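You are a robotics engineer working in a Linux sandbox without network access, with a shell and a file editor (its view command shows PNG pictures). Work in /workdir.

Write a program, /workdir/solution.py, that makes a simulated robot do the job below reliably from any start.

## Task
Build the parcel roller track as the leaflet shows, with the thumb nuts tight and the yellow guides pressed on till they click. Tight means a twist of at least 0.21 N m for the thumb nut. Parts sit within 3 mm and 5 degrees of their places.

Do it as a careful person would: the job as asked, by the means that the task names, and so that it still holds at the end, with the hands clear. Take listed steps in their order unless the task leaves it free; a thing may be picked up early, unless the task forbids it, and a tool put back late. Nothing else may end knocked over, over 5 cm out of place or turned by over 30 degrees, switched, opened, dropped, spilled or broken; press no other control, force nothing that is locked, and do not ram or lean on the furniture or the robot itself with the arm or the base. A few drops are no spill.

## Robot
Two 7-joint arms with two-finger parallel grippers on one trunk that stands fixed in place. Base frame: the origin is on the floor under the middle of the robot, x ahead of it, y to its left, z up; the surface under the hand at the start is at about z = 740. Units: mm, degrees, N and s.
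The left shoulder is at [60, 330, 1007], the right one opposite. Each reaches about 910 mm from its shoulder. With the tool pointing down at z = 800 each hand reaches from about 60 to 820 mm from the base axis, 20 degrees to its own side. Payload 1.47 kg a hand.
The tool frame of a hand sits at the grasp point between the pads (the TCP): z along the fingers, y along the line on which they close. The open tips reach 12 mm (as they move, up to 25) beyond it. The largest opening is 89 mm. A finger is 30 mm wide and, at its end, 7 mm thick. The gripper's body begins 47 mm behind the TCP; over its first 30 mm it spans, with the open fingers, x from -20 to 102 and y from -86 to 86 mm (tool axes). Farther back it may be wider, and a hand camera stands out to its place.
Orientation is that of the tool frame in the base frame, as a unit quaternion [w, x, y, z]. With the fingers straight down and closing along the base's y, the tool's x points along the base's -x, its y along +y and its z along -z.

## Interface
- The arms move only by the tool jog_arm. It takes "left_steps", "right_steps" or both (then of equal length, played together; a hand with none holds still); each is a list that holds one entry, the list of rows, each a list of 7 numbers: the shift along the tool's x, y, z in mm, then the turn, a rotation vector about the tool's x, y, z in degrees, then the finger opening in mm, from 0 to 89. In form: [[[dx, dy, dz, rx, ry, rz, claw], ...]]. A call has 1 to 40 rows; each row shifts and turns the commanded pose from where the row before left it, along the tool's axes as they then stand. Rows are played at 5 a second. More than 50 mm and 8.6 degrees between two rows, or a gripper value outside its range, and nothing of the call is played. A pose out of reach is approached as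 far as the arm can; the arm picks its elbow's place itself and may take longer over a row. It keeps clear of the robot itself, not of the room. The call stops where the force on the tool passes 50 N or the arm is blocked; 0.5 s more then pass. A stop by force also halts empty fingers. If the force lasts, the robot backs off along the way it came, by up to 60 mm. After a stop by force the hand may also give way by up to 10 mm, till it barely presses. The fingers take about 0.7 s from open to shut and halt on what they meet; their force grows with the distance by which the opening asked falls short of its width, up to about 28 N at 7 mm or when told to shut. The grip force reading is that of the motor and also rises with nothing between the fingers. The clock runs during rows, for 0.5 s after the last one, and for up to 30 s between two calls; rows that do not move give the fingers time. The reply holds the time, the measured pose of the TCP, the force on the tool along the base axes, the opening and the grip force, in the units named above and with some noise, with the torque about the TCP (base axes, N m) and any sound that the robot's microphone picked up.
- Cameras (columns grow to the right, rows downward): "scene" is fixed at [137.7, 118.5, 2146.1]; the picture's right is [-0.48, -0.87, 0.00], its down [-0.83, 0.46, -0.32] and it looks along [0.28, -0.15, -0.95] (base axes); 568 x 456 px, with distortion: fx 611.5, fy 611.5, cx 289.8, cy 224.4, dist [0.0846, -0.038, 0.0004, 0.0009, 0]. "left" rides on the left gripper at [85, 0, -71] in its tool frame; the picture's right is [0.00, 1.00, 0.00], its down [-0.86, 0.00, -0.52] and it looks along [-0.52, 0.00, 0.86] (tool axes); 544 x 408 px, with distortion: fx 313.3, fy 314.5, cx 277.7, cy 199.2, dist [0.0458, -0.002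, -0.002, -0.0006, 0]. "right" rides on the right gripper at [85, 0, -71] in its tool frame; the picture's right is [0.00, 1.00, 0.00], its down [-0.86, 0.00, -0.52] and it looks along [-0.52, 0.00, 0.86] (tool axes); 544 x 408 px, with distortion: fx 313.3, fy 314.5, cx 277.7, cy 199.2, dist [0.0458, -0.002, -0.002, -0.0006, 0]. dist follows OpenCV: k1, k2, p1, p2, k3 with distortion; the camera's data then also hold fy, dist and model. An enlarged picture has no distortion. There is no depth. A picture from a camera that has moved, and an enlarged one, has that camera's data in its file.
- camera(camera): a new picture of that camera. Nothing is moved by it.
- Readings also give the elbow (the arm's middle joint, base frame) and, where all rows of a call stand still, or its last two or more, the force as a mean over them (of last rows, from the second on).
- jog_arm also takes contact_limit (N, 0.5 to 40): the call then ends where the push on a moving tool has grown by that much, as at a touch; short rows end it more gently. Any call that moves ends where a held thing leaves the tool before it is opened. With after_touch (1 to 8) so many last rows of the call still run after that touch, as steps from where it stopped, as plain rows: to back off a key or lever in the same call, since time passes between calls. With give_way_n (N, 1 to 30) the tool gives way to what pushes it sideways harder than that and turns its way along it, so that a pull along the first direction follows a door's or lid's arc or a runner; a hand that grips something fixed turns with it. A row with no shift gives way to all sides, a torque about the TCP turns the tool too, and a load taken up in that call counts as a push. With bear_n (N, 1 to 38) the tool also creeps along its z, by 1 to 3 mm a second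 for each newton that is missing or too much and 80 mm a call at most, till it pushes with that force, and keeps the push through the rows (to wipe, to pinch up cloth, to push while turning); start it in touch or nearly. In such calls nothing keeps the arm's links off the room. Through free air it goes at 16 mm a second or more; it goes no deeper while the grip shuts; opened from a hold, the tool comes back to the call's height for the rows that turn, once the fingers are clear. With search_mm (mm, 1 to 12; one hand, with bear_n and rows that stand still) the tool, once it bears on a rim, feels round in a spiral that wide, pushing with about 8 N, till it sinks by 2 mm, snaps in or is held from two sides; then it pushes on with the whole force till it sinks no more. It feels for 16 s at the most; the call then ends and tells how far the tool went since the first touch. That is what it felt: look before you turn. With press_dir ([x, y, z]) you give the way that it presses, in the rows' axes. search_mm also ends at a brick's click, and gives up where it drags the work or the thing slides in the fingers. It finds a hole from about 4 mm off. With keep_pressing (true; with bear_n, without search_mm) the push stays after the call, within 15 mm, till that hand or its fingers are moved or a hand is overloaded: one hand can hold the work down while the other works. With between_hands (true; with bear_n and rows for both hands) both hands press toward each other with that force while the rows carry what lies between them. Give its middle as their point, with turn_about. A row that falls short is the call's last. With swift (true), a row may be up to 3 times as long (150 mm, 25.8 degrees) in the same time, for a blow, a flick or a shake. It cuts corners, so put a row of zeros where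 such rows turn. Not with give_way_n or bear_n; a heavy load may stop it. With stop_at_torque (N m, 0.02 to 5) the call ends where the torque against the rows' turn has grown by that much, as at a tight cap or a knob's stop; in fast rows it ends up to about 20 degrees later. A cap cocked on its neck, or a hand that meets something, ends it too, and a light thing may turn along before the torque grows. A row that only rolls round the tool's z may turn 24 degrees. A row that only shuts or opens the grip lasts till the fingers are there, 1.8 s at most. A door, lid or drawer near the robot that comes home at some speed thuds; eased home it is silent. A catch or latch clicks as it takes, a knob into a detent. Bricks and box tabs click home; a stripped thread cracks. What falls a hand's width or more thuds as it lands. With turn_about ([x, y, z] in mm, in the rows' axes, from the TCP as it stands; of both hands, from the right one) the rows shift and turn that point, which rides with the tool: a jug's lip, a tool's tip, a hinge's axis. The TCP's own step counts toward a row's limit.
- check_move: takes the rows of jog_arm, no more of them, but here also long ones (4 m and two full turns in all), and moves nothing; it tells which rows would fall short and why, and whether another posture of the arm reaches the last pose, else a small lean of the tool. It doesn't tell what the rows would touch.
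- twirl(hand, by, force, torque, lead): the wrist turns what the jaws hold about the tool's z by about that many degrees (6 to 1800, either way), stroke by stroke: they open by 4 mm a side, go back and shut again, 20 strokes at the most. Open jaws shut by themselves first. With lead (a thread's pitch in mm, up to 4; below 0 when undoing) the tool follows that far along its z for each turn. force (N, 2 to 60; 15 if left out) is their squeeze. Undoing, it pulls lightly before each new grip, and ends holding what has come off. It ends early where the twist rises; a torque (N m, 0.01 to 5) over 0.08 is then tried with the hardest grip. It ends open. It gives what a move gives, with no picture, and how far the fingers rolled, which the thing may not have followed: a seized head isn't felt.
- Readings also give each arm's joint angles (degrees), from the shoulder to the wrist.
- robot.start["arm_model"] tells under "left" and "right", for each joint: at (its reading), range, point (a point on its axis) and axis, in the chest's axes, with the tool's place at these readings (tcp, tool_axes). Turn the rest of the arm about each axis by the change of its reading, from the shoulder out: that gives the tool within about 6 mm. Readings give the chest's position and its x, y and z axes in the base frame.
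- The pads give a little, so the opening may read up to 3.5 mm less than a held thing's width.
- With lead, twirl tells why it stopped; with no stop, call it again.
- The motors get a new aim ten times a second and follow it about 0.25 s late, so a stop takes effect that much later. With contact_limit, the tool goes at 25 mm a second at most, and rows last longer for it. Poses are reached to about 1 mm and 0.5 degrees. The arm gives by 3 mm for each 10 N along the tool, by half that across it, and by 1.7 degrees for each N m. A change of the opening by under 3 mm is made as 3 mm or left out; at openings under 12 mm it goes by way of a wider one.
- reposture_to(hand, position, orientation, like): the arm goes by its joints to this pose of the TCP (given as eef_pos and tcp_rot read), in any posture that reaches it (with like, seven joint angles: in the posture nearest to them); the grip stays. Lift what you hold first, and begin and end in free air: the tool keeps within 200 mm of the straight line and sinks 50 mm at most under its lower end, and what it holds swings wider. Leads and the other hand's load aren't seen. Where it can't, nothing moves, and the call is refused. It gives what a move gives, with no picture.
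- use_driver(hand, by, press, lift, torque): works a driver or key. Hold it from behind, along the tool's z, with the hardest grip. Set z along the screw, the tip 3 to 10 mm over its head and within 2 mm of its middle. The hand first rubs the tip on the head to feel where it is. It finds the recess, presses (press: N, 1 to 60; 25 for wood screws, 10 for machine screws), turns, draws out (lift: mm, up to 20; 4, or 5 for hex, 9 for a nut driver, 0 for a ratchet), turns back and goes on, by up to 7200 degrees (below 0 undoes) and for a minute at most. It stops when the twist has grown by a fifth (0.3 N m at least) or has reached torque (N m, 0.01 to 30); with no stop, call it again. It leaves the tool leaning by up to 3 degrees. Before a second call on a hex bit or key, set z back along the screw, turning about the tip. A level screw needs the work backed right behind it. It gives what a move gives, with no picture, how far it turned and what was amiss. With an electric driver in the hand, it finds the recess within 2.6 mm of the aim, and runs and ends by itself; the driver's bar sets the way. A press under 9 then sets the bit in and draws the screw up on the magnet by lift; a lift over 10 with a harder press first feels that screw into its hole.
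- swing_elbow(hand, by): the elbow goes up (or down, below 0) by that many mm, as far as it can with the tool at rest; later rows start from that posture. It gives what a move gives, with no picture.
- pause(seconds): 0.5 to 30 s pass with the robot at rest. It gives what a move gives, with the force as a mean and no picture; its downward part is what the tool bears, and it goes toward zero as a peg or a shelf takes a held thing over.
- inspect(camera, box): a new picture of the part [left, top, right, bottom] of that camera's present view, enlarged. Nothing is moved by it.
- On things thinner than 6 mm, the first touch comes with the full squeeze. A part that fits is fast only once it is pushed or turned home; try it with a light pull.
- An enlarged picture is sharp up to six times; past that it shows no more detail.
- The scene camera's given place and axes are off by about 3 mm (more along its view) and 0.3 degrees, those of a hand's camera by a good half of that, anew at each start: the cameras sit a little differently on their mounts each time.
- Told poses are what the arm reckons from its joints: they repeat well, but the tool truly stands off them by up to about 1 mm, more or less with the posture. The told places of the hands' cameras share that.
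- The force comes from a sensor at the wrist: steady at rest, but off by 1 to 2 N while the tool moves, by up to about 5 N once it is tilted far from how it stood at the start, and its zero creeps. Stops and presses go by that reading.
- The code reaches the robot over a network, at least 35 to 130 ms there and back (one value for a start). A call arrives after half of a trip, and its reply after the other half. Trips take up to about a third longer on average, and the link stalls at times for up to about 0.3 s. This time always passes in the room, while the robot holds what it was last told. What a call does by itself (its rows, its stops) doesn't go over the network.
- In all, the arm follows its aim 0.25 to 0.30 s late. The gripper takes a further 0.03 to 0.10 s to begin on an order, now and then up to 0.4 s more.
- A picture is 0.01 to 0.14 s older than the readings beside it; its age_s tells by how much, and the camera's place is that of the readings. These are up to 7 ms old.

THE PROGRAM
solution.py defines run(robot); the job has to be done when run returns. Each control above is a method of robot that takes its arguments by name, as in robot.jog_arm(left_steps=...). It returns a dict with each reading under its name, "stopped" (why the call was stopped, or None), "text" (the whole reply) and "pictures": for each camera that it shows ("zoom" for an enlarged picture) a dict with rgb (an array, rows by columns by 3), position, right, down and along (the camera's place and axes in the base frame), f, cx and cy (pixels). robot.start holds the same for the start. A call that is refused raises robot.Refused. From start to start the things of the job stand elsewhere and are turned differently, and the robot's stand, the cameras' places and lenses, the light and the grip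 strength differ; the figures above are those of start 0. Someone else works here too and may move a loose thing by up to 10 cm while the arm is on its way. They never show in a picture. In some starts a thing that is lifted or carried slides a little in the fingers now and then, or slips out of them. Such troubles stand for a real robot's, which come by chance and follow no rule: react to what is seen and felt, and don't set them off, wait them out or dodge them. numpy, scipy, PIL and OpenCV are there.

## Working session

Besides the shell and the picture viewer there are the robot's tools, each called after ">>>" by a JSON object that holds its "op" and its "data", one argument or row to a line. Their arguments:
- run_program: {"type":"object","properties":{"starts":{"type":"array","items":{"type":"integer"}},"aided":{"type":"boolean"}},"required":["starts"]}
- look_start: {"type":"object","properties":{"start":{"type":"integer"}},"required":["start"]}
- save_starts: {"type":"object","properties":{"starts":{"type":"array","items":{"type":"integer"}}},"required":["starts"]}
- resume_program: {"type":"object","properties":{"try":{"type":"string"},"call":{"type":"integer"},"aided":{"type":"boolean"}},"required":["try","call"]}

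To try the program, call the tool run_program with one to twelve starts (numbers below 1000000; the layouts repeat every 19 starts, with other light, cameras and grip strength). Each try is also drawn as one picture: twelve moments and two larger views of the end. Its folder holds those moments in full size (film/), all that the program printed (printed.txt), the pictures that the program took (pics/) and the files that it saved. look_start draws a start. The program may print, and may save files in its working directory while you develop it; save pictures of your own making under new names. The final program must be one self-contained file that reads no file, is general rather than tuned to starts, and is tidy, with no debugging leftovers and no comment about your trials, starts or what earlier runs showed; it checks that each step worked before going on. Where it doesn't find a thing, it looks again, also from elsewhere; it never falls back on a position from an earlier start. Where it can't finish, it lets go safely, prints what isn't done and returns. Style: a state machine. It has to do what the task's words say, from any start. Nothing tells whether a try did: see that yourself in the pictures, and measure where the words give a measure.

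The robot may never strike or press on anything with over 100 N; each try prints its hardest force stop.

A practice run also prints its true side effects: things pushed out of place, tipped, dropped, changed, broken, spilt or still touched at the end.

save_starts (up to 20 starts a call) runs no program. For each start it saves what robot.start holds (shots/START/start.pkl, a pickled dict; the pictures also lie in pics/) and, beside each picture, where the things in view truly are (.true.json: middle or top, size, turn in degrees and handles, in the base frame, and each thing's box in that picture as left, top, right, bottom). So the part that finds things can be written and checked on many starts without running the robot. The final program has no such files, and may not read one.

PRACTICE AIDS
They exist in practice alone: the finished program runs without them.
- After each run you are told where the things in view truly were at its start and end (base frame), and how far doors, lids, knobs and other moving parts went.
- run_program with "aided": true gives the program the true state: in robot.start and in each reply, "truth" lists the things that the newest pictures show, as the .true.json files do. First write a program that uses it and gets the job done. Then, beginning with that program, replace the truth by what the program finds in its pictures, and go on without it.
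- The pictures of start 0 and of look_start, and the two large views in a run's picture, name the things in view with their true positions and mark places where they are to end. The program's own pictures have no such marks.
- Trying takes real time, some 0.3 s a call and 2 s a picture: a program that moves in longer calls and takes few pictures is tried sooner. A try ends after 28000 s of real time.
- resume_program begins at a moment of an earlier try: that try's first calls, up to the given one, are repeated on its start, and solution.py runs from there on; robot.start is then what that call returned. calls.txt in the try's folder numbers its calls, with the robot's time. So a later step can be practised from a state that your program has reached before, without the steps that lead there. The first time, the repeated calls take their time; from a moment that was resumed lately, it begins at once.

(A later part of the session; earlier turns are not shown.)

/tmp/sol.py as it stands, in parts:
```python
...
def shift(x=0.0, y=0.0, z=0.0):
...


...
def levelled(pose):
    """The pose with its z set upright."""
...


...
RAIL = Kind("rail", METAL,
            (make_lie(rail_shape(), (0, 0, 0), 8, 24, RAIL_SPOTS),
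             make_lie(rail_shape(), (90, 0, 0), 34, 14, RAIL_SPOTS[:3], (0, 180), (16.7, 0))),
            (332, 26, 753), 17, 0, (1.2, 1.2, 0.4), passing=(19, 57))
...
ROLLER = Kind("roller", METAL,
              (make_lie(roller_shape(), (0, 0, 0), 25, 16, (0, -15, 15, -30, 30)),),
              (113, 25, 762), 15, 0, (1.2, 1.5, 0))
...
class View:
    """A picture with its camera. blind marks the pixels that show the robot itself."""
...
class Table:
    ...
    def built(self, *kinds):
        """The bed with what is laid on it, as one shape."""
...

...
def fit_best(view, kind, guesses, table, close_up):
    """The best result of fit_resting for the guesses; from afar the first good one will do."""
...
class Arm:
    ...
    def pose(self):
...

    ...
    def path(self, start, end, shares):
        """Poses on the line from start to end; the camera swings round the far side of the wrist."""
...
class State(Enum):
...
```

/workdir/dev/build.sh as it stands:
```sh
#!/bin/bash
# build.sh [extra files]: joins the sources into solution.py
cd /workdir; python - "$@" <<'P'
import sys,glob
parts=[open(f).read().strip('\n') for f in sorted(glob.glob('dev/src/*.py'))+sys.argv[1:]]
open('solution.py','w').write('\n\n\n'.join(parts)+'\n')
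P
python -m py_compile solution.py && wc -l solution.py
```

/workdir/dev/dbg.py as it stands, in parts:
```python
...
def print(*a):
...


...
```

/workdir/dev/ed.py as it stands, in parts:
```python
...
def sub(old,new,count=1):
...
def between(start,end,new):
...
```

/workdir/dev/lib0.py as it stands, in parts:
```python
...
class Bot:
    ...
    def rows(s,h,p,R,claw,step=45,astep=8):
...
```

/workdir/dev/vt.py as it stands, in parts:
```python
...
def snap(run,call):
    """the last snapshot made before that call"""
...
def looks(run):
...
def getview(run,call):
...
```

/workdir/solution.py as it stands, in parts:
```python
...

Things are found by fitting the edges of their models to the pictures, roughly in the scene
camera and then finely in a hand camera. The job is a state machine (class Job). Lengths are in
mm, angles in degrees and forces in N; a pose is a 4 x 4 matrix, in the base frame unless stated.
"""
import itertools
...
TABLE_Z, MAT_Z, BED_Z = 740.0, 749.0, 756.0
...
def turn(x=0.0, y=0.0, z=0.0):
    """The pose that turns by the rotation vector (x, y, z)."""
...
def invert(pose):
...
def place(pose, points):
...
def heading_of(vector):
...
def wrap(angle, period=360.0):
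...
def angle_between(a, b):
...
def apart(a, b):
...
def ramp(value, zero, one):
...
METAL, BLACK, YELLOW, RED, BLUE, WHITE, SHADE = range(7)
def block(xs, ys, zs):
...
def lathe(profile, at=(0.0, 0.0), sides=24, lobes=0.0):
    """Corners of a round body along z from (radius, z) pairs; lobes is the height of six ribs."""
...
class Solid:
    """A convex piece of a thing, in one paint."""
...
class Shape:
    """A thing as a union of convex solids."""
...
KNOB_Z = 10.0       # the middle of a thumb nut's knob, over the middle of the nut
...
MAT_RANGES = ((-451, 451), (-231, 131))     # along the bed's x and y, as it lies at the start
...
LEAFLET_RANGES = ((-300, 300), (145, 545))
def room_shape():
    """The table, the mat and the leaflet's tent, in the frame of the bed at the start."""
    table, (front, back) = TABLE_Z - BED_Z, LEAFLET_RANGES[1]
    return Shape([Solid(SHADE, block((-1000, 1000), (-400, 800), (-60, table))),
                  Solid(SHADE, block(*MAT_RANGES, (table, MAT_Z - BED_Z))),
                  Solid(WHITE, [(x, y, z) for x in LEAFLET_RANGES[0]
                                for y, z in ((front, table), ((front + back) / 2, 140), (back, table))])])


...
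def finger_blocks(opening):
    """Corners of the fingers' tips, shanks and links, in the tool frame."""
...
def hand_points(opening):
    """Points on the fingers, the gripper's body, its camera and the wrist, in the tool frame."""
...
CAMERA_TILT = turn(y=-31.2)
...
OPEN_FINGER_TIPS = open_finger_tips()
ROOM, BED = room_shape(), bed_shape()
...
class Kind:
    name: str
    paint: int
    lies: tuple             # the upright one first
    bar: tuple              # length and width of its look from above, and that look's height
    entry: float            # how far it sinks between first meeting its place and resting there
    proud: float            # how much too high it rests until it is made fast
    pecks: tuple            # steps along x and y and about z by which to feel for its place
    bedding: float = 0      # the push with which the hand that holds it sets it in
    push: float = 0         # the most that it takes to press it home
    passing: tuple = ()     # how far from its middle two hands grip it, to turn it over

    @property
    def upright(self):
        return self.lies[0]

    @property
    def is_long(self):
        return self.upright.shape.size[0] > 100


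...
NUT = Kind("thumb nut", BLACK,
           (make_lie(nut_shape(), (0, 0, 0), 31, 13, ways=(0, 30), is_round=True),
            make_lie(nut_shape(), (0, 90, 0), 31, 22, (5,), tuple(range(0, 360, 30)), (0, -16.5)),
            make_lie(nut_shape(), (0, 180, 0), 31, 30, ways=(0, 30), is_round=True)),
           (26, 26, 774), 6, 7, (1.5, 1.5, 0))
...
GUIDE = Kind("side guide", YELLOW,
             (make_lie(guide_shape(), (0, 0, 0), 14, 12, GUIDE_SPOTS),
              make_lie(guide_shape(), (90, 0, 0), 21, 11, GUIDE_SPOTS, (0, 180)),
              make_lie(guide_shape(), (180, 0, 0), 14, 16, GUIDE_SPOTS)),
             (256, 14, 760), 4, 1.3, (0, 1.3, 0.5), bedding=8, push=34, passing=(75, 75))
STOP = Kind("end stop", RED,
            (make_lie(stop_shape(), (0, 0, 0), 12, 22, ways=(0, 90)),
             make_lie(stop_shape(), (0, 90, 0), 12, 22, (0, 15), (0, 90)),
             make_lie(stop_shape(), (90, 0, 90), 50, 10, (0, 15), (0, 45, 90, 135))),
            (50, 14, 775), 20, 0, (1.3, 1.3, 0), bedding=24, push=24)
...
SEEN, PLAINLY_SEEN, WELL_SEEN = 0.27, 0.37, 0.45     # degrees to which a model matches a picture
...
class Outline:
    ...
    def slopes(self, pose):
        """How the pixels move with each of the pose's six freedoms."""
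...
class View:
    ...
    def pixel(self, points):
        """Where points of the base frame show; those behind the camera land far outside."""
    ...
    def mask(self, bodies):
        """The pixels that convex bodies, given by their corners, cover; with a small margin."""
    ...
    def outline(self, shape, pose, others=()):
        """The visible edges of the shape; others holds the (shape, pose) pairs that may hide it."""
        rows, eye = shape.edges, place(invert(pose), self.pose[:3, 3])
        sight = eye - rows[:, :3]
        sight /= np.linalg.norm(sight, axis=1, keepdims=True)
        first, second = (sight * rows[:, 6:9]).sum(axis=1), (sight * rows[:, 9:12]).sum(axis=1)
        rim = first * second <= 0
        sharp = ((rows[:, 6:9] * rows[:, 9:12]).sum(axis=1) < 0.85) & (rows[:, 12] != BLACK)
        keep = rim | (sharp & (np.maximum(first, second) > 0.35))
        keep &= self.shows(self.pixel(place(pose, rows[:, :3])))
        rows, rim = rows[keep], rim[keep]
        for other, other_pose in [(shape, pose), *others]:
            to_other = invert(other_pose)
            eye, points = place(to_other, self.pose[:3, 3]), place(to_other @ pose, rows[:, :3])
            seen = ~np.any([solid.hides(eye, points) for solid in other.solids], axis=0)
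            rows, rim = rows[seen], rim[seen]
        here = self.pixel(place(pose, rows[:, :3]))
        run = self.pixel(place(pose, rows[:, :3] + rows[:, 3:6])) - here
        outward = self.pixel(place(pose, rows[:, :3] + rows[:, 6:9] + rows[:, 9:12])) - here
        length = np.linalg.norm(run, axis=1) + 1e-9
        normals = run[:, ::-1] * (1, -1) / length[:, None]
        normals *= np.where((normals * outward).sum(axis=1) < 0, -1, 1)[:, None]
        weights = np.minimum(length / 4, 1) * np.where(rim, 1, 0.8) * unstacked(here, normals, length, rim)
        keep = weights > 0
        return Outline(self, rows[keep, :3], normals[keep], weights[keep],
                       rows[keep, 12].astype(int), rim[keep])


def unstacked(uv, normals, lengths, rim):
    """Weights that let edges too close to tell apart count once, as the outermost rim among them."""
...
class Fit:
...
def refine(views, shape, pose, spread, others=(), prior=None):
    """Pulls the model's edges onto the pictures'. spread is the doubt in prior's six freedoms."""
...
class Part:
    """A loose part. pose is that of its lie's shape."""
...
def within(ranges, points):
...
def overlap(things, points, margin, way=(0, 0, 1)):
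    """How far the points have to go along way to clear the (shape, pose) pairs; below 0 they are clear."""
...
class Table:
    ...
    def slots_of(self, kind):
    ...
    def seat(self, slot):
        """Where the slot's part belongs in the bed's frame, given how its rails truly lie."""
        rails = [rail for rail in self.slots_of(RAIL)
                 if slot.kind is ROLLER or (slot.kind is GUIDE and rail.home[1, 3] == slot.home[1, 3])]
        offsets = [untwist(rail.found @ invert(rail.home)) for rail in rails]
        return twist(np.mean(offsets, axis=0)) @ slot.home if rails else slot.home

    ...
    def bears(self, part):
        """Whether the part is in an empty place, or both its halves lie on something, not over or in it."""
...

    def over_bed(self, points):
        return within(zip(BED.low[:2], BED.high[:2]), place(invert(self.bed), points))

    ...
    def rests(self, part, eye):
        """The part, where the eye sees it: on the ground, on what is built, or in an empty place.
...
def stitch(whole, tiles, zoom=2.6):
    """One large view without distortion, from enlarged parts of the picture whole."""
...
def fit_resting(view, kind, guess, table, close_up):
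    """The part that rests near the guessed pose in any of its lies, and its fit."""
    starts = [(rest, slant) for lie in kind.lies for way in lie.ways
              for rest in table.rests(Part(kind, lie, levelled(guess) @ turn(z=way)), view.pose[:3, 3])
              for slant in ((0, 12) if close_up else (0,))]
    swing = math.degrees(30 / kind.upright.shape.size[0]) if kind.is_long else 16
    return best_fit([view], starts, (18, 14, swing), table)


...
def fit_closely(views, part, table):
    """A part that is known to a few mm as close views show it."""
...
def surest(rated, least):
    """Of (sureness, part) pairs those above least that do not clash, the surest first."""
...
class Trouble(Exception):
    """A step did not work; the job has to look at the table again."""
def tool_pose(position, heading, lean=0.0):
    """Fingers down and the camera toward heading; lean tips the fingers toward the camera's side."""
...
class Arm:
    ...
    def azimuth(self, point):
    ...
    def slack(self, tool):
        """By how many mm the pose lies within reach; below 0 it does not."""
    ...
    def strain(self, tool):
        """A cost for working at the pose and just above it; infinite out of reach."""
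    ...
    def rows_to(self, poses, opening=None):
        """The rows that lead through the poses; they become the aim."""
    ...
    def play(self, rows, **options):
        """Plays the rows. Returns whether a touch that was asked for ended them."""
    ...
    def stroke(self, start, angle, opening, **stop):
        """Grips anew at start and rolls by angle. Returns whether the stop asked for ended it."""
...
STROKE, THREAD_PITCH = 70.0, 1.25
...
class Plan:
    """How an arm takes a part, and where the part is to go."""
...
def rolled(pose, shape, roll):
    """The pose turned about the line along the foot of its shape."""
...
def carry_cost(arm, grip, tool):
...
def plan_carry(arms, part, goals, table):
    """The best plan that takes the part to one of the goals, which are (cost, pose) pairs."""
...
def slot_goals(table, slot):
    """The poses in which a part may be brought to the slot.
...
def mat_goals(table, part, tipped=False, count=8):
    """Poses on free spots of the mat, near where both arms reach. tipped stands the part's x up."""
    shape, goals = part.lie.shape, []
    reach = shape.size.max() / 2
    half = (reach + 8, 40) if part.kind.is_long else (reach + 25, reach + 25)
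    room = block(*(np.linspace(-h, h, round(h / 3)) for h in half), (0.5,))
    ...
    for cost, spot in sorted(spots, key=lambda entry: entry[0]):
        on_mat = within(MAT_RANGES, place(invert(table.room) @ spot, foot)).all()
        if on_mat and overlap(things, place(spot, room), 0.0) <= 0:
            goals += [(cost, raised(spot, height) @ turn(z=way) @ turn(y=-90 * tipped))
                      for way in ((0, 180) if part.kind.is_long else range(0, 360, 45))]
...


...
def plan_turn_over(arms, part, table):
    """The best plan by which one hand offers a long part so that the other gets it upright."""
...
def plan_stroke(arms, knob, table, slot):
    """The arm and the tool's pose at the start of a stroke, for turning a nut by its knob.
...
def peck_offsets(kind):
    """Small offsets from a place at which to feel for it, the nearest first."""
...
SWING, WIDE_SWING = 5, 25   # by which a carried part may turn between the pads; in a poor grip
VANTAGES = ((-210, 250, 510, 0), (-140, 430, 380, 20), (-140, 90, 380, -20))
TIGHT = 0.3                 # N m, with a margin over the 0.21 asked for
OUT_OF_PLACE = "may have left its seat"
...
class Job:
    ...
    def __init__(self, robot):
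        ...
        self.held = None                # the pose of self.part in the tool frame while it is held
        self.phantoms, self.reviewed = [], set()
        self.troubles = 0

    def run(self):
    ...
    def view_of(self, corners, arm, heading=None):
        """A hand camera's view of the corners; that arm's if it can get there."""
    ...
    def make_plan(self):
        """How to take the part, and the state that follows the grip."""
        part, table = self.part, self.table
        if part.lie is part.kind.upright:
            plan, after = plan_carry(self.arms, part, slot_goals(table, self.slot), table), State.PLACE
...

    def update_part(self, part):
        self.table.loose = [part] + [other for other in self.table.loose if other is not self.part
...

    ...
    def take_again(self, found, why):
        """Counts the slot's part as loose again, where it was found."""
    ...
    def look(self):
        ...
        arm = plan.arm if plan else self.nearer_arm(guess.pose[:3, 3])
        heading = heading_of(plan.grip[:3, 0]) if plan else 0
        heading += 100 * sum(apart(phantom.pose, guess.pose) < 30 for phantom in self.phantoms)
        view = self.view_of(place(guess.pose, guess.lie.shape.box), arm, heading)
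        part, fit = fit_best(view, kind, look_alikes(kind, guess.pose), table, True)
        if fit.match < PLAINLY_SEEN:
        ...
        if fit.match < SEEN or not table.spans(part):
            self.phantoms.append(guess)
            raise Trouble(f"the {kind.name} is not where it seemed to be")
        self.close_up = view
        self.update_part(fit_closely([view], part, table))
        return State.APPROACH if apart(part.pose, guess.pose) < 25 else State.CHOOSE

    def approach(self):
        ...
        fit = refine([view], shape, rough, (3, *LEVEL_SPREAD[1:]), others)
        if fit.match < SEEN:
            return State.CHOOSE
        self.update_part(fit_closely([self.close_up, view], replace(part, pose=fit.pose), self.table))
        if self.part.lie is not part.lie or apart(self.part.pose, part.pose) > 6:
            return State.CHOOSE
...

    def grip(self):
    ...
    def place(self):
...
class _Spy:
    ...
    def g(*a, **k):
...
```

```bash
cd /workdir; cat > /tmp/g4.py <<'E'
import sys,copy; sys.path.insert(0,'/workdir/dev')
from vt import *
import sol
def halved(v,k=0.5):
    w=View.__new__(View); w.pose=v.pose; w.dist=v.dist; w.focus=v.focus*k; w.centre=(v.centre+0.5)*k-0.5
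    w.rgb=cv2.resize(v.rgb,None,fx=k,fy=k,interpolation=cv2.INTER_AREA); w.blind=cv2.resize(v.blind,w.rgb.shape[1::-1],interpolation=cv2.INTER_NEAREST); return w
for run in sys.argv[1:]:
    L=looks(run)
    for c in L:
        job,state=snap(run,c)
        if not(state is State.LOOK and job.slot.kind is ROLLER): continue
        v=getview(run,c); T=job.table; T.track=T.built(RAIL,ROLLER); line=f'{run[9:]} {c}'
        for k in (1,0.7,0.5):
            w=halved(v,k) if k<1 else v
            p,f=fit_best(w,ROLLER,[job.part.pose],T,True)
            tr=min((t for t in v.truth if 'roller' in t['name']),key=lambda t:math.dist(t['centre'],p.pose[:3,3]))
            e=(p.pose[:3,3]-tr['centre'])@levelled(p.pose)[:3,:3]
            fl=max(fit_best(w,ROLLER,[p.pose@d],T,False)[1].match for d in (shift(42),shift(-42),shift(0,29),shift(0,-29)))
            line+=f'  | {f.match:.2f} false {fl:.2f} e {e[0]:.1f} {e[1]:.1f}'
        print(line)
E
(python /tmp/g4.py 037_start153 037_start54  > /tmp/o1 &  python /tmp/g4.py 037_start134 037_start61  >/tmp/o2; wait); cat /tmp/o1 /tmp/o2
```

```text
153 442  | 0.38 false 0.15 e -0.7 -0.2  | 0.40 false 0.15 e -0.8 -0.3  | 0.43 false 0.18 e -0.9 4.8
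153 458  | 0.45 false 0.21 e -0.8 -0.1  | 0.45 false 0.24 e -0.9 -0.2  | 0.41 false 0.21 e -0.9 -0.3
153 482  | 0.46 false 0.16 e -0.8 -0.1  | 0.42 false 0.17 e -1.0 -0.2  | 0.43 false 0.21 e -1.1 -0.3
153 497  | 0.42 false 0.21 e -1.3 -0.2  | 0.44 false 0.24 e -1.4 -0.4  | 0.44 false 0.25 e -1.4 -0.5
153 512  | 0.48 false 0.18 e -1.0 -0.2  | 0.42 false 0.19 e -1.2 -0.3  | 0.44 false 0.30 e -1.1 -0.5
153 527  | 0.44 false 0.16 e -0.9 -0.3  | 0.46 false 0.21 e -1.1 -0.4  | 0.50 false 0.22 e -1.2 4.0
153 569  | 0.52 false 0.20 e -1.5 -0.6  | 0.55 false 0.24 e -1.5 -0.6  | 0.57 false 0.29 e -1.5 -0.7
153 589  | 0.27 false 0.14 e -1.8 3.7  | 0.36 false 0.17 e -1.6 5.0  | 0.41 false 0.21 e -1.5 4.9
153 682  | 0.31 false 0.16 e -0.1 3.8  | 0.41 false 0.17 e -0.2 5.5  | 0.46 false 0.19 e -0.2 5.5
153 697  | 0.43 false 0.18 e -0.9 -0.3  | 0.41 false 0.24 e -1.0 -0.4  | 0.43 false 0.28 e -1.0 -0.4
54 472  | 0.48 false 0.15 e -0.4 -1.1  | 0.47 false 0.20 e -0.4 -1.1  | 0.47 false 0.22 e -0.6 -1.2
54 487  | 0.47 false 0.20 e -0.2 -1.2  | 0.49 false 0.17 e -0.3 -1.3  | 0.46 false 0.23 e -0.4 -1.4
54 505  | 0.46 false 0.18 e 0.2 0.0  | 0.45 false 0.21 e 0.2 -0.2  | 0.43 false 0.27 e -0.0 -0.3
54 523  | 0.40 false 0.16 e -0.0 -1.2  | 0.38 false 0.24 e -0.3 3.7  | 0.43 false 0.17 e -0.5 -5.3
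54 541  | 0.50 false 0.17 e 0.2 -0.2  | 0.50 false 0.19 e 0.1 -0.3  | 0.45 false 0.26 e -0.1 -0.3
54 556  | 0.49 false 0.14 e 0.0 -0.2  | 0.49 false 0.22 e -0.0 -0.3  | 0.54 false 0.23 e -0.3 4.7
54 571  | 0.49 false 0.18 e -0.0 -0.0  | 0.44 false 0.22 e -0.1 -0.1  | 0.52 false 0.27 e -0.2 4.4
134 442  | 0.53 false 0.24 e -0.1 0.9  | 0.51 false 0.16 e -0.2 0.9  | 0.50 false 0.19 e -0.2 0.8
134 457  | 0.55 false 0.15 e -0.2 1.0  | 0.56 false 0.17 e -0.2 1.0  | 0.57 false 0.18 e -0.4 0.8
134 473  | 0.51 false 0.16 e -0.2 1.2  | 0.52 false 0.32 e -0.3 1.1  | 0.53 false 0.21 e -0.3 1.1
134 488  | 0.54 false 0.19 e -0.4 0.9  | 0.53 false 0.21 e -0.5 0.8  | 0.47 false 0.19 e -0.6 6.3
134 503  | 0.54 false 0.17 e -0.4 1.3  | 0.55 false 0.22 e -0.4 1.3  | 0.53 false 0.22 e -0.5 1.0
134 518  | 0.56 false 0.14 e -0.3 0.9  | 0.58 false 0.18 e -0.4 0.9  | 0.57 false 0.23 e -0.4 0.9
134 533  | 0.55 false 0.18 e -0.7 1.3  | 0.55 false 0.20 e -0.8 1.3  | 0.52 false 0.32 e -1.0 6.0
61 446  | 0.47 false 0.15 e -0.7 0.3  | 0.48 false 0.21 e -0.7 0.3  | 0.48 false 0.20 e -0.8 0.2
61 464  | 0.51 false 0.16 e 1.1 0.4  | 0.53 false 0.17 e 1.0 0.3  | 0.54 false 0.17 e 1.0 0.2
61 482  | 0.48 false 0.17 e -1.0 0.4  | 0.49 false 0.17 e -1.1 0.5  | 0.46 false 0.20 e -1.0 0.3
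61 497  | 0.45 false 0.19 e -0.8 0.4  | 0.47 false 0.22 e -0.9 0.3  | 0.50 false 0.25 e -1.1 0.2
61 512  | 0.46 false 0.16 e -0.9 0.0  | 0.50 false 0.18 e -1.0 -0.0  | 0.50 false 0.23 e -0.9 -0.1
61 527  | 0.46 false 0.16 e -0.8 -0.1  | 0.49 false 0.21 e -0.9 -0.2  | 0.50 false 0.22 e -1.0 5.2
61 542  | 0.46 false 0.17 e -1.1 0.2  | 0.45 false 0.20 e -1.2 0.2  | 0.47 false 0.23 e -1.2 0.2
```

```bash
cd /workdir; python - <<'E'
import sys; sys.path.insert(0,'dev')
from ed import *
sub('''        heading += 100 * sum(apart(phantom.pose, guess.pose) < 30 for phantom in self.phantoms)
        view = self.view_of(place(guess.pose, guess.lie.shape.box), arm, heading)
''','''        view = self.view_of(place(guess.pose, guess.lie.shape.box), arm, heading + 100 * self.misses)
''')
sub('''            self.phantoms.append(guess)
            raise Trouble(f"the {kind.name} is not where it seemed to be")
        self.close_up = view
''','''            self.phantoms.append(guess)
            self.misses += 1
            raise Trouble(f"the {kind.name} is not where it seemed to be")
        self.close_up, self.misses = view, 0
''')
sub('''        if fit.match < SEEN:
            return State.CHOOSE
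''','''        if fit.match < SEEN:
            self.table.failed_grips.append(plan.grip)
            return State.CHOOSE
''')
sub('''        self.phantoms, self.reviewed = [], set()
        self.troubles = 0
''','''        self.phantoms = []              # parts that a closer look did not bear out
        self.misses = 0                 # such looks in a row; each next one is from another side
        self.reviewed, self.troubles = set(), 0
''')
sub('''Things are found by fitting the edges of their models to the pictures, roughly in the scene
camera and then finely in a hand camera. The job is a state machine (class Job). Lengths are in
mm, angles in degrees and forces in N; a pose is a 4 x 4 matrix, in the base frame unless stated.
''','''Things are found by fitting the edges of their models to the pictures: first in wide views of the
table, then closely with the camera of the hand that takes them. The job is a state machine (class
Job). Lengths are in mm, angles in degrees and forces in N; a pose is a 4 x 4 matrix, in the base
frame unless stated.
''')
sub('''VANTAGES = ((-210, 250, 510, 0), (-140, 430, 380, 20), (-140, 90, 380, -20))
''','''VANTAGES = ((-210, 250, 510, 0),    # for wide views, from the bed: ahead, aside, height, heading
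            (-140, 430, 380, 20),
            (-140, 90, 380, -20))
''')
E
dev/build.sh; awk 'length>104 {print FNR": "length": "$0}' solution.py; python -m pyflakes solution.py 2>&1 | head; python - <<'E'
import re,ast,collections
s=open('/workdir/solution.py').read(); t=ast.parse(s)
names=set()
for n in ast.walk(t):
    if isinstance(n,(ast.FunctionDef,ast.ClassDef)): names.add(n.name)
    if isinstance(n,ast.Name) and isinstance(n.ctx,ast.Store): names.add(n.id)
    if isinstance(n,ast.Attribute) and isinstance(n.ctx,ast.Store): names.add(n.attr)
    if isinstance(n,ast.arg): names.add(n.arg)
print([n for n in sorted(names) if len(re.findall(r'\b'+n+r'\b',s))<2])
for f in ast.walk(t):
    if isinstance(f,ast.FunctionDef):
        st={n.id for n in ast.walk(f) if isinstance(n,ast.Name) and isinstance(n.ctx,ast.Store)}|{a.arg for a in f.args.args}
        ld={n.id for n in ast.walk(f) if isinstance(n,ast.Name) and isinstance(n.ctx,ast.Load)}
        u=st-ld-{'_','self'}
        if u: print(f.name,u)
        sh=st&{g.name for g in t.body if isinstance(g,(ast.FunctionDef,ast.ClassDef))}
        if sh: print('shadow',f.name,sh)
E
```

```text
2094 solution.py
202: 106:                                 for y, z in ((front, table), ((front + back) / 2, 140), (back, table))])])
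532: 107:         weights = np.minimum(length / 4, 1) * np.where(rim, 1, 0.8) * unstacked(here, normals, length, rim)
668: 107:     """How far the points have to go along way to clear the (shape, pose) pairs; below 0 they are clear."""
750: 108:         """Whether the part is in an empty place, or both its halves lie on something, not over or in it."""
870: 111:         found.append((best.max(), corner @ shift(column * cell, row * cell) @ turn(z=best_angle[row, column])))
871: 105:         spot = ((float(column), float(row)), (max(long / 2, 12), max(wide, 10)), best_angle[row, column])
903: 112:         doubt = 0.05 * (part.lie is not part.kind.upright) + 0.08 * bool(slant) + 0.25 * (not table.bears(part))
1143: 109:         return max(30 - slack, 0) / 15 + abs(wrap(heading_of(tool[:3, 0]) - self.azimuth(tool[:3, 3]))) / 120
1246: 105:             if self.clicks > clicks or push[2] >= force or math.dist(start[:2, 3], self.pose[:2, 3]) > 3:
1505: 109:     plans = [Plan(arm, part, goal @ invert(held), goal, cost + carry_cost(arm, arm.aim, goal @ invert(held)))
1582: 107:     steps = {tuple(np.multiply(k, np.sign(kind.pecks))) for k in itertools.product(range(-2, 3), repeat=3)}
1708: 105:         """Sets of views of the whole table: both hands' from several places, then the scene camera's."""
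1758: 106:             plan, after = plan_carry(self.arms, part, mat_goals(table, part, True), table), State.SET_DOWN
1889: 111:         self.plan = replace(plan, grip=moved @ plan.grip, part=replace(plan.part, pose=moved @ plan.part.pose))
2016: 105:         plan = plan_stroke(self.arms, place(table.bed @ slot.home, (0, 0, KNOB_Z + height)), table, slot)
python3.13: No module named pyflakes
['approach', 'check', 'check_bed', 'choose', 'find_bed', 'recover', 'review', 'set_down', 'survey', 'tighten', 'torque', 'turn_over']
shadow mat_goals {'on_mat'}
shadow outline {'run'}
```

```bash
cd /workdir; awk 'length>100 {print FNR": "length": "$0}' solution.py
```

```text
202: 106:                                 for y, z in ((front, table), ((front + back) / 2, 140), (back, table))])])
241: 102:         solids += [Solid(BLACK, lathe([(5, 55.5 * end), (5, 60.5 * end), (4.5, 61 * end)], sides=12)),
402: 103:               YELLOW: ramp(cool + warm, -0.35, -0.6) * ramp(cool, -0.4, -0.6) * ramp(warm, 0.75, 0.55),
507: 104:             cv2.fillConvexPoly(covered, cv2.convexHull(self.pixel(corners).round().astype(np.int32)), 1)
532: 107:         weights = np.minimum(length / 4, 1) * np.where(rim, 1, 0.8) * unstacked(here, normals, length, rim)
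539: 101:     """Weights that let edges too close to tell apart count once, as the outermost rim among them."""
577: 101:     return Fit(pose, math.exp(np.average(shares, weights=amounts.clip(max=8))) - 0.05, amounts.sum())
668: 107:     """How far the points have to go along way to clear the (shape, pose) pairs; below 0 they are clear."""
686: 103:         self.failed_grips, self.awkward = [], []    # poses of the tool, and of parts that gave trouble
738: 103:                  if slot.kind is ROLLER or (slot.kind is GUIDE and rail.home[1, 3] == slot.home[1, 3])]
750: 108:         """Whether the part is in an empty place, or both its halves lie on something, not over or in it."""
771: 102:         """The lie at the pose's place and heading on the table, mat or bed; over a step it slopes."""
775: 101:         ground = np.select([self.over_bed(line), within(MAT_RANGES, place(invert(self.room), line))],
834: 104:     """(likeness, pose) pairs where the view, from above, looks like a bar of this paint; best first."""
870: 111:         found.append((best.max(), corner @ shift(column * cell, row * cell) @ turn(z=best_angle[row, column])))
871: 105:         spot = ((float(column), float(row)), (max(long / 2, 12), max(wide, 10)), best_angle[row, column])
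877: 102:     """The pose of the track, which is the bed with what is on it, in a view of the table; or None."""
903: 112:         doubt = 0.05 * (part.lie is not part.kind.upright) + 0.08 * bool(slant) + 0.25 * (not table.bears(part))
911: 103:               for rest in table.rests(Part(kind, lie, levelled(guess) @ turn(z=way)), view.pose[:3, 3])
964: 101:     """The pose of a part in the fingers, where it may have slid or swung; None if it is not seen."""
1001: 101:     return max((refine(views, OPEN_FINGER_TIPS, start, (4, 4, 4, 0.05, 0.05, 0.2), prior=CAMERA_TILT)
1024: 102:         guesses = [(likeness, guess, view) for view in views if len(surest(rated, WELL_SEEN)) < wanted
1032: 102:             doubts = printed + sum(p.kind is kind and apart(p.pose, part.pose) < 15 for p in phantoms)
1073: 101:     """Fingers down and the camera toward heading; lean tips the fingers toward the camera's side."""
1143: 109:         return max(30 - slack, 0) / 15 + abs(wrap(heading_of(tool[:3, 0]) - self.azimuth(tool[:3, 3]))) / 120
1146: 101:         """Poses on the line from start to end; the camera swings round the far side of the wrist."""
1193: 104:         """Goes through free air by way of the stations. The fingers move once it has left the first."""
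1219: 103:         """Lowers what is held till it rests below level or sinks no further. Returns whether it rests.
1246: 105:             if self.clicks > clicks or push[2] >= force or math.dist(start[:2, 3], self.pose[:2, 3]) > 3:
1256: 101:         rows = self.rows_to([*(self.aim @ turn(z=back * share) for share in shares), start], opening)
1278: 103:         return tool_pose(place(shift(*self.shoulder[:2], 960) @ turn(z=azimuth), (480, 0, 0)), azimuth)
1292: 101:         view.blind |= view.mask([place(self.pose, corners) for corners in finger_blocks(self.width)])
1302: 104:         """The tool's pose for a wide view of the table; aside and heading count toward its own side."""
1314: 102:         """Finds how the camera truly sits, from how it sees the open fingers over several grounds."""
1353: 102:     return stitch(whole, [robot.inspect(camera=camera, box=box)["pictures"]["zoom"] for box in boxes])
1415: 101:             cost = (arm.strain(grip) + abs(spot) / 22 + abs(lean) / 15 + abs(roll) + 0.5 * arm.parked
1422: 102:     """Sets the plan's opening and lifts its grip so that the hand is clear. Returns whether it is."""
1476: 103:     return [(abs(roll) / 4 + roll ** 2 / 20, rolled(seat @ turn(z=way), slot.kind.upright.shape, roll))
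1505: 109:     plans = [Plan(arm, part, goal @ invert(held), goal, cost + carry_cost(arm, arm.aim, goal @ invert(held)))
1529: 102:             if (abs(spot) > 0.75 * part.kind.passing[0] and upright[2, 2] > -0.1 and offer[0, 0] > 0.9
1539: 101:     In mid stroke the fingers close across the rail; where the reach is short the tool leans outward.
1569: 101:     count = 3 + round(apart(arm.aim, target) / 12 + angle_between(arm.aim[:3, 0], target[:3, 0]) / 5)
1573: 102:         swept = np.vstack([place(pose, points) for pose in arm.path(*ends, np.linspace(0, 1, count))])
1582: 107:     steps = {tuple(np.multiply(k, np.sign(kind.pecks))) for k in itertools.product(range(-2, 3), repeat=3)}
1675: 102:         points = np.vstack([hand_points(round(width)) for width in (arm.width, opening or arm.width)])
1708: 105:         """Sets of views of the whole table: both hands' from several places, then the scene camera's."""
1754: 103:             plan, after = plan_carry(self.arms, part, slot_goals(table, self.slot), table), State.PLACE
1758: 106:             plan, after = plan_carry(self.arms, part, mat_goals(table, part, True), table), State.SET_DOWN
1856: 101:         view = self.view_of(place(guess.pose, guess.lie.shape.box), arm, heading + 100 * self.misses)
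1861: 102:             part, fit = fit_best(view, kind, [*(pose for _, pose in nearby), guess.pose], table, True)
1883: 102:         self.update_part(fit_closely([self.close_up, view], replace(part, pose=fit.pose), self.table))
1889: 111:         self.plan = replace(plan, grip=moved @ plan.grip, part=replace(plan.part, pose=moved @ plan.part.pose))
2008: 103:             return self.take_again(slot.found if found is None else found, "does not sit in its place")
2016: 105:         plan = plan_stroke(self.arms, place(table.bed @ slot.home, (0, 0, KNOB_Z + height)), table, slot)
2026: 104:             stops += arm.stroke(start @ turn(z=late), STROKE - late, plan.opening, stop_at_torque=TIGHT)
2031: 103:                 arm.stroke(start, STROKE, plan.opening)     # a stop lets the hand settle back a little
```

```bash
cd /workdir; python - <<'E'
import sys; sys.path.insert(0,'dev')
from ed import *
S=sub
S('''    return Shape([Solid(SHADE, block((-1000, 1000), (-400, 800), (-60, table))),
                  Solid(SHADE, block(*MAT_RANGES, (table, MAT_Z - BED_Z))),
                  Solid(WHITE, [(x, y, z) for x in LEAFLET_RANGES[0]
                                for y, z in ((front, table), ((front + back) / 2, 140), (back, table))])])
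''','''    tent = (front, table), ((front + back) / 2, 140), (back, table)
    return Shape([Solid(SHADE, block((-1000, 1000), (-400, 800), (-60, table))),
                  Solid(SHADE, block(*MAT_RANGES, (table, MAT_Z - BED_Z))),
                  Solid(WHITE, [(x, y, z) for x in LEAFLET_RANGES[0] for y, z in tent])])
''')
S('''        solids += [Solid(BLACK, lathe([(5, 55.5 * end), (5, 60.5 * end), (4.5, 61 * end)], sides=12)),
                   Solid(METAL, lathe([(2.85, 60.5 * end), (2.85, 71 * end)], sides=12))]
''','''        collar = lathe([(5, 55.5 * end), (5, 60.5 * end), (4.5, 61 * end)], sides=12)
        axle = lathe([(2.85, 60.5 * end), (2.85, 71 * end)], sides=12)
        solids += [Solid(BLACK, collar), Solid(METAL, axle)]
''')
S('''              YELLOW: ramp(cool + warm, -0.35, -0.6) * ramp(cool, -0.4, -0.6) * ramp(warm, 0.75, 0.55),
''','''              YELLOW: (ramp(cool + warm, -0.35, -0.6) * ramp(cool, -0.4, -0.6)
                       * ramp(warm, 0.75, 0.55)),
''')
S('''            cv2.fillConvexPoly(covered, cv2.convexHull(self.pixel(corners).round().astype(np.int32)), 1)
''','''            hull = cv2.convexHull(self.pixel(corners).round().astype(np.int32))
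            cv2.fillConvexPoly(covered, hull, 1)
''')
S('''        run = self.pixel(place(pose, rows[:, :3] + rows[:, 3:6])) - here
''','''        along = self.pixel(place(pose, rows[:, :3] + rows[:, 3:6])) - here
''')
S('''        length = np.linalg.norm(run, axis=1) + 1e-9
        normals = run[:, ::-1] * (1, -1) / length[:, None]
''','''        length = np.linalg.norm(along, axis=1) + 1e-9
        normals = along[:, ::-1] * (1, -1) / length[:, None]
''')
S('''        weights = np.minimum(length / 4, 1) * np.where(rim, 1, 0.8) * unstacked(here, normals, length, rim)
''','''        weights = np.minimum(length / 4, 1) * np.where(rim, 1, 0.8)
        weights *= unstacked(here, normals, length, rim)
''')
S('Weights that let edges too close to tell apart count once, as the outermost rim among them.','Weights by which edges too close to tell apart count once, as their outermost rim.')
S('''    return Fit(pose, math.exp(np.average(shares, weights=amounts.clip(max=8))) - 0.05, amounts.sum())
''','''    match = math.exp(np.average(shares, weights=amounts.clip(max=8))) - 0.05
    return Fit(pose, match, amounts.sum())
''')
S('How far the points have to go along way to clear the (shape, pose) pairs; below 0 they are clear.','How far the points have to go along way to clear the (shape, pose) pairs; below 0 they do.')
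S('''        self.failed_grips, self.awkward = [], []    # poses of the tool, and of parts that gave trouble
''','''        self.failed_grips = []  # poses of the tool
        self.awkward = []       # poses of parts that gave trouble
''')
S('''        rails = [rail for rail in self.slots_of(RAIL)
                 if slot.kind is ROLLER or (slot.kind is GUIDE and rail.home[1, 3] == slot.home[1, 3])]
''','''        rails = [rail for rail in self.slots_of(RAIL) if slot.kind is ROLLER
                 or (slot.kind is GUIDE and rail.home[1, 3] == slot.home[1, 3])]
''')
S('Whether the part is in an empty place, or both its halves lie on something, not over or in it.','Whether the part is in an empty place, or both its halves rest on something.')
S("The lie at the pose's place and heading on the table, mat or bed; over a step it slopes.","The lie at the pose's place and heading, on table, mat or bed; over a step it slopes.")
S('''        ground = np.select([self.over_bed(line), within(MAT_RANGES, place(invert(self.room), line))],
                           [BED_Z, MAT_Z], TABLE_Z)
''','''        ground = np.select([self.over_bed(line), self.over_mat(line)], [BED_Z, MAT_Z], TABLE_Z)
''')
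S('''    def over_bed(self, points):
''','''    def over_mat(self, points):
        return within(MAT_RANGES, place(invert(self.room), points))

    def over_bed(self, points):
''')
S('''        on_mat = within(MAT_RANGES, place(invert(table.room) @ spot, foot)).all()
        if on_mat and overlap(things, place(spot, room), 0.0) <= 0:
''','''        if table.over_mat(place(spot, foot)).all() and overlap(things, place(spot, room), 0.0) <= 0:
''')
S('(likeness, pose) pairs where the view, from above, looks like a bar of this paint; best first.','The best (likeness, pose) pairs where the view, from above, shows a bar of this paint.')
S('''        found.append((best.max(), corner @ shift(column * cell, row * cell) @ turn(z=best_angle[row, column])))
        spot = ((float(column), float(row)), (max(long / 2, 12), max(wide, 10)), best_angle[row, column])
''','''        angle = best_angle[row, column]
        found.append((best.max(), corner @ shift(column * cell, row * cell) @ turn(z=angle)))
        spot = ((float(column), float(row)), (max(long / 2, 12), max(wide, 10)), angle)
''')
S('The pose of the track, which is the bed with what is on it, in a view of the table; or None.','The pose of the track, which is the bed with what is on it, in a wide view; or None.')
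S('''        doubt = 0.05 * (part.lie is not part.kind.upright) + 0.08 * bool(slant) + 0.25 * (not table.bears(part))
''','''        doubt = (0.05 * (part.lie is not part.kind.upright) + 0.08 * bool(slant)
                 + 0.25 * (not table.bears(part)))
''')
S('''    starts = [(rest, slant) for lie in kind.lies for way in lie.ways
              for rest in table.rests(Part(kind, lie, levelled(guess) @ turn(z=way)), view.pose[:3, 3])
              for slant in ((0, 12) if close_up else (0,))]
''','''    parts = [Part(kind, lie, levelled(guess) @ turn(z=way))
             for lie in kind.lies for way in lie.ways]
    starts = [(rest, slant) for part in parts for rest in table.rests(part, view.pose[:3, 3])
              for slant in ((0, 12) if close_up else (0,))]
''')
S('The pose of a part in the fingers, where it may have slid or swung; None if it is not seen.','The pose of a part in the fingers, where it may have slid or swung; None if not seen.')
S('''    return max((refine(views, OPEN_FINGER_TIPS, start, (4, 4, 4, 0.05, 0.05, 0.2), prior=CAMERA_TILT)
                for start in starts), key=lambda fit: fit.match)
''','''    fits = [refine(views, OPEN_FINGER_TIPS, start, (4, 4, 4, 0.05, 0.05, 0.2), prior=CAMERA_TILT)
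            for start in starts]
    return max(fits, key=lambda fit: fit.match)
''')
S('''        guesses = [(likeness, guess, view) for view in views if len(surest(rated, WELL_SEEN)) < wanted
''','''        guesses = [(likeness, guess, view)
                   for view in views if len(surest(rated, WELL_SEEN)) < wanted
''')
S('''            doubts = printed + sum(p.kind is kind and apart(p.pose, part.pose) < 15 for p in phantoms)
''','''            doubts = printed + sum(phantom.kind is kind and apart(phantom.pose, part.pose) < 15
                                   for phantom in phantoms)
''')
S("Fingers down and the camera toward heading; lean tips the fingers toward the camera's side.","Fingers down and the camera toward heading; lean tips the fingers toward the camera.")
S('''        return max(30 - slack, 0) / 15 + abs(wrap(heading_of(tool[:3, 0]) - self.azimuth(tool[:3, 3]))) / 120
''','''        aside = wrap(heading_of(tool[:3, 0]) - self.azimuth(tool[:3, 3]))
        return max(30 - slack, 0) / 15 + abs(aside) / 120
''')
S('Poses on the line from start to end; the camera swings round the far side of the wrist.',"Poses on the line from start to end; the camera swings round the wrist's far side.")
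S('Goes through free air by way of the stations. The fingers move once it has left the first.','Goes through free air by way of the stations. The fingers move after the first.')
S('''        """Lowers what is held till it rests below level or sinks no further. Returns whether it rests.

        It gives way to pushes from the side; idle is the force with the load hanging free.
''','''        """Lowers what is held till it rests below level or sinks no further.

        It gives way to pushes from the side; idle is the force with the load hanging free.
        Returns whether the load came to rest.
''')
S('''            if self.clicks > clicks or push[2] >= force or math.dist(start[:2, 3], self.pose[:2, 3]) > 3:
''','''            sliding = math.dist(start[:2, 3], self.pose[:2, 3]) > 3
            if self.clicks > clicks or push[2] >= force or sliding:
''')
S('''        rows = self.rows_to([*(self.aim @ turn(z=back * share) for share in shares), start], opening)
        self.play(rows + self.rows_to([start], 0))
''','''        way_back = [self.aim @ turn(z=back * share) for share in shares]
        self.play(self.rows_to([*way_back, start], opening) + self.rows_to([start], 0))
''')
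S('''        return tool_pose(place(shift(*self.shoulder[:2], 960) @ turn(z=azimuth), (480, 0, 0)), azimuth)
''','''        outward = shift(*self.shoulder[:2], 960) @ turn(z=azimuth)
        return tool_pose(place(outward, (480, 0, 0)), azimuth)
''')
S('''        view.blind |= view.mask([place(self.pose, corners) for corners in finger_blocks(self.width)])
''','''        view.blind |= view.mask([place(self.pose, piece) for piece in finger_blocks(self.width)])
''')
S("The tool's pose for a wide view of the table; aside and heading count toward its own side.","The tool's pose for a wide view; aside and heading count toward the arm's own side.")
S("Finds how the camera truly sits, from how it sees the open fingers over several grounds.","Finds how the camera truly sits, from its view of the open fingers on several grounds.")
S('''    return stitch(whole, [robot.inspect(camera=camera, box=box)["pictures"]["zoom"] for box in boxes])
''','''    tiles = [robot.inspect(camera=camera, box=box)["pictures"]["zoom"] for box in boxes]
    return stitch(whole, tiles)
''')
S('''            cost = (arm.strain(grip) + abs(spot) / 22 + abs(lean) / 15 + abs(roll) + 0.5 * arm.parked
                    + 3 * failures + 4 * blind)
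''','''            cost = (arm.strain(grip) + abs(spot) / 22 + abs(lean) / 15 + abs(roll)
                    + 0.5 * arm.parked + 3 * failures + 4 * blind)
''')
S("Sets the plan's opening and lifts its grip so that the hand is clear. Returns whether it is.","Sets the plan's opening and lifts its grip to get the hand clear. Returns whether it is.")
S('''    return [(abs(roll) / 4 + roll ** 2 / 20, rolled(seat @ turn(z=way), slot.kind.upright.shape, roll))
            for way in ways for roll in rolls]
''','''    shape = slot.kind.upright.shape
    return [(abs(roll) / 4 + roll ** 2 / 20, rolled(seat @ turn(z=way), shape, roll))
            for way in ways for roll in rolls]
''')
S('''    plans = [Plan(arm, part, goal @ invert(held), goal, cost + carry_cost(arm, arm.aim, goal @ invert(held)))
             for cost, goal in goals]
''','''    plans = [Plan(arm, part, tool, goal, cost + carry_cost(arm, arm.aim, tool))
             for cost, goal in goals for tool in [goal @ invert(held)]]
''')
S('''            if (abs(spot) > 0.75 * part.kind.passing[0] and upright[2, 2] > -0.1 and offer[0, 0] > 0.9
                    and min(giver.slack(offer), taker.slack(take)) > 20):
''','''            if (abs(spot) > 0.75 * part.kind.passing[0] and upright[2, 2] > -0.1
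                    and offer[0, 0] > 0.9 and min(giver.slack(offer), taker.slack(take)) > 20):
''')
S('In mid stroke the fingers close across the rail; where the reach is short the tool leans outward.','In mid stroke the fingers close across the rail; where the reach is short the tool leans out.')
S('''    count = 3 + round(apart(arm.aim, target) / 12 + angle_between(arm.aim[:3, 0], target[:3, 0]) / 5)
''','''    swing = angle_between(arm.aim[:3, 0], target[:3, 0])
    shares = np.linspace(0, 1, 3 + round(apart(arm.aim, target) / 12 + swing / 5))
''')
S('arm.path(*ends, np.linspace(0, 1, count))','arm.path(*ends, shares)')
S('''    steps = {tuple(np.multiply(k, np.sign(kind.pecks))) for k in itertools.product(range(-2, 3), repeat=3)}
''','''    steps = itertools.product(*(range(-2, 3) if size else (0,) for size in kind.pecks))
''')
S('''        points = np.vstack([hand_points(round(width)) for width in (arm.width, opening or arm.width)])
''','''        points = np.vstack([hand_points(round(arm.width)), hand_points(round(opening or arm.width))])
''')
S('''        points = np.vstack([hand_points(round(arm.width)), hand_points(round(opening or arm.width))])
''','''        widths = arm.width, opening or arm.width
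        points = np.vstack([hand_points(round(width)) for width in widths])
''')
S("Sets of views of the whole table: both hands' from several places, then the scene camera's.","Sets of wide views: both hands' from several places, then the scene camera's.")
between('''        part, table = self.part, self.table
        if part.lie is part.kind.upright:''','''    def update_part''','''        arms, part, table = self.arms, self.part, self.table
        if part.lie is part.kind.upright:
            plan, after = plan_carry(arms, part, slot_goals(table, self.slot), table), State.PLACE
        elif part.kind.is_long:
            plan, after = plan_turn_over(arms, part, table), State.TURN_OVER
        else:
            goals = mat_goals(table, part, tipped=True)
            plan, after = plan_carry(arms, part, goals, table), State.SET_DOWN
        if plan is None:
            plan, after = plan_carry(arms, part, mat_goals(table, part), table), State.SET_DOWN
        return plan, after

''')
S('''        heading = heading_of(plan.grip[:3, 0]) if plan else 0
        view = self.view_of(place(guess.pose, guess.lie.shape.box), arm, heading + 100 * self.misses)
''','''        heading = (heading_of(plan.grip[:3, 0]) if plan else 0) + 100 * self.misses
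        view = self.view_of(place(guess.pose, guess.lie.shape.box), arm, heading)
''')
S('''            part, fit = fit_best(view, kind, [*(pose for _, pose in nearby), guess.pose], table, True)
''','''            guesses = [*(pose for _, pose in nearby), guess.pose]
            part, fit = fit_best(view, kind, guesses, table, True)
''')
S('''        self.update_part(fit_closely([self.close_up, view], replace(part, pose=fit.pose), self.table))
''','''        seen = replace(part, pose=fit.pose)
        self.update_part(fit_closely([self.close_up, view], seen, self.table))
''')
S('''        self.plan = replace(plan, grip=moved @ plan.grip, part=replace(plan.part, pose=moved @ plan.part.pose))
''','''        self.plan = replace(plan, grip=moved @ plan.grip,
                            part=replace(plan.part, pose=moved @ plan.part.pose))
''')
S('''            return self.take_again(slot.found if found is None else found, "does not sit in its place")
''','''            return self.take_again(slot.found if found is None else found, "is not in its place")
''')
S('''        plan = plan_stroke(self.arms, place(table.bed @ slot.home, (0, 0, KNOB_Z + height)), table, slot)
''','''        knob = place(table.bed @ slot.home, (0, 0, KNOB_Z + height))
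        plan = plan_stroke(self.arms, knob, table, slot)
''')
S('''            stops += arm.stroke(start @ turn(z=late), STROKE - late, plan.opening, stop_at_torque=TIGHT)
''','''            stops += arm.stroke(start @ turn(z=late), STROKE - late, plan.opening,
                                stop_at_torque=TIGHT)
''')
S('''                arm.stroke(start, STROKE, plan.opening)     # a stop lets the hand settle back a little
''','''                arm.stroke(start, STROKE, plan.opening)     # after a stop the hand settles back
''')
S('''    @property
    def torque(self):
        return np.array(self.reading[self.side + "_wrist_torque"], float)

''','')
E
dev/build.sh; awk 'length>100 {print FNR": "length": "$0}' solution.py; python - <<'E'
import sys,glob,importlib.util
def mod(d,n):
    open(f'/tmp/{n}.py','w').write(''.join(open(f).read()+'\n\n' for f in sorted(glob.glob(d+'/*.py')))); sys.path.insert(0,'/tmp'); return __import__(n)
a,b=mod('/tmp/src_037','ma'),mod('/workdir/dev/src','mb')
import numpy as np
for k in 'RAIL NUT ROLLER GUIDE STOP'.split():
    A,B=a.peck_offsets(getattr(a,k)),b.peck_offsets(getattr(b,k)); print(k,len(A),np.allclose(A,B), np.allclose(getattr(a,k).upright.shape.edges,getattr(b,k).upright.shape.edges))
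print(np.allclose(a.ROOM.corners,b.ROOM.corners))
E
grep -n "\.torque" dev/dbg.py dev/src/*
```

```text
2117 solution.py
RAIL 13 True True
NUT 13 True True
ROLLER 13 True True
GUIDE 13 True True
STOP 13 True True
True
```

```bash
cd /workdir; echo '{"troubles":99,"clock":3500}' > dev/conf.json; dev/build.sh dev/dbg.py; df -h /workdir | tail -1; du -sh runs
```

```text
2298 solution.py
/dev/vda        252G   13G   69G  16% /
12G	runs
```

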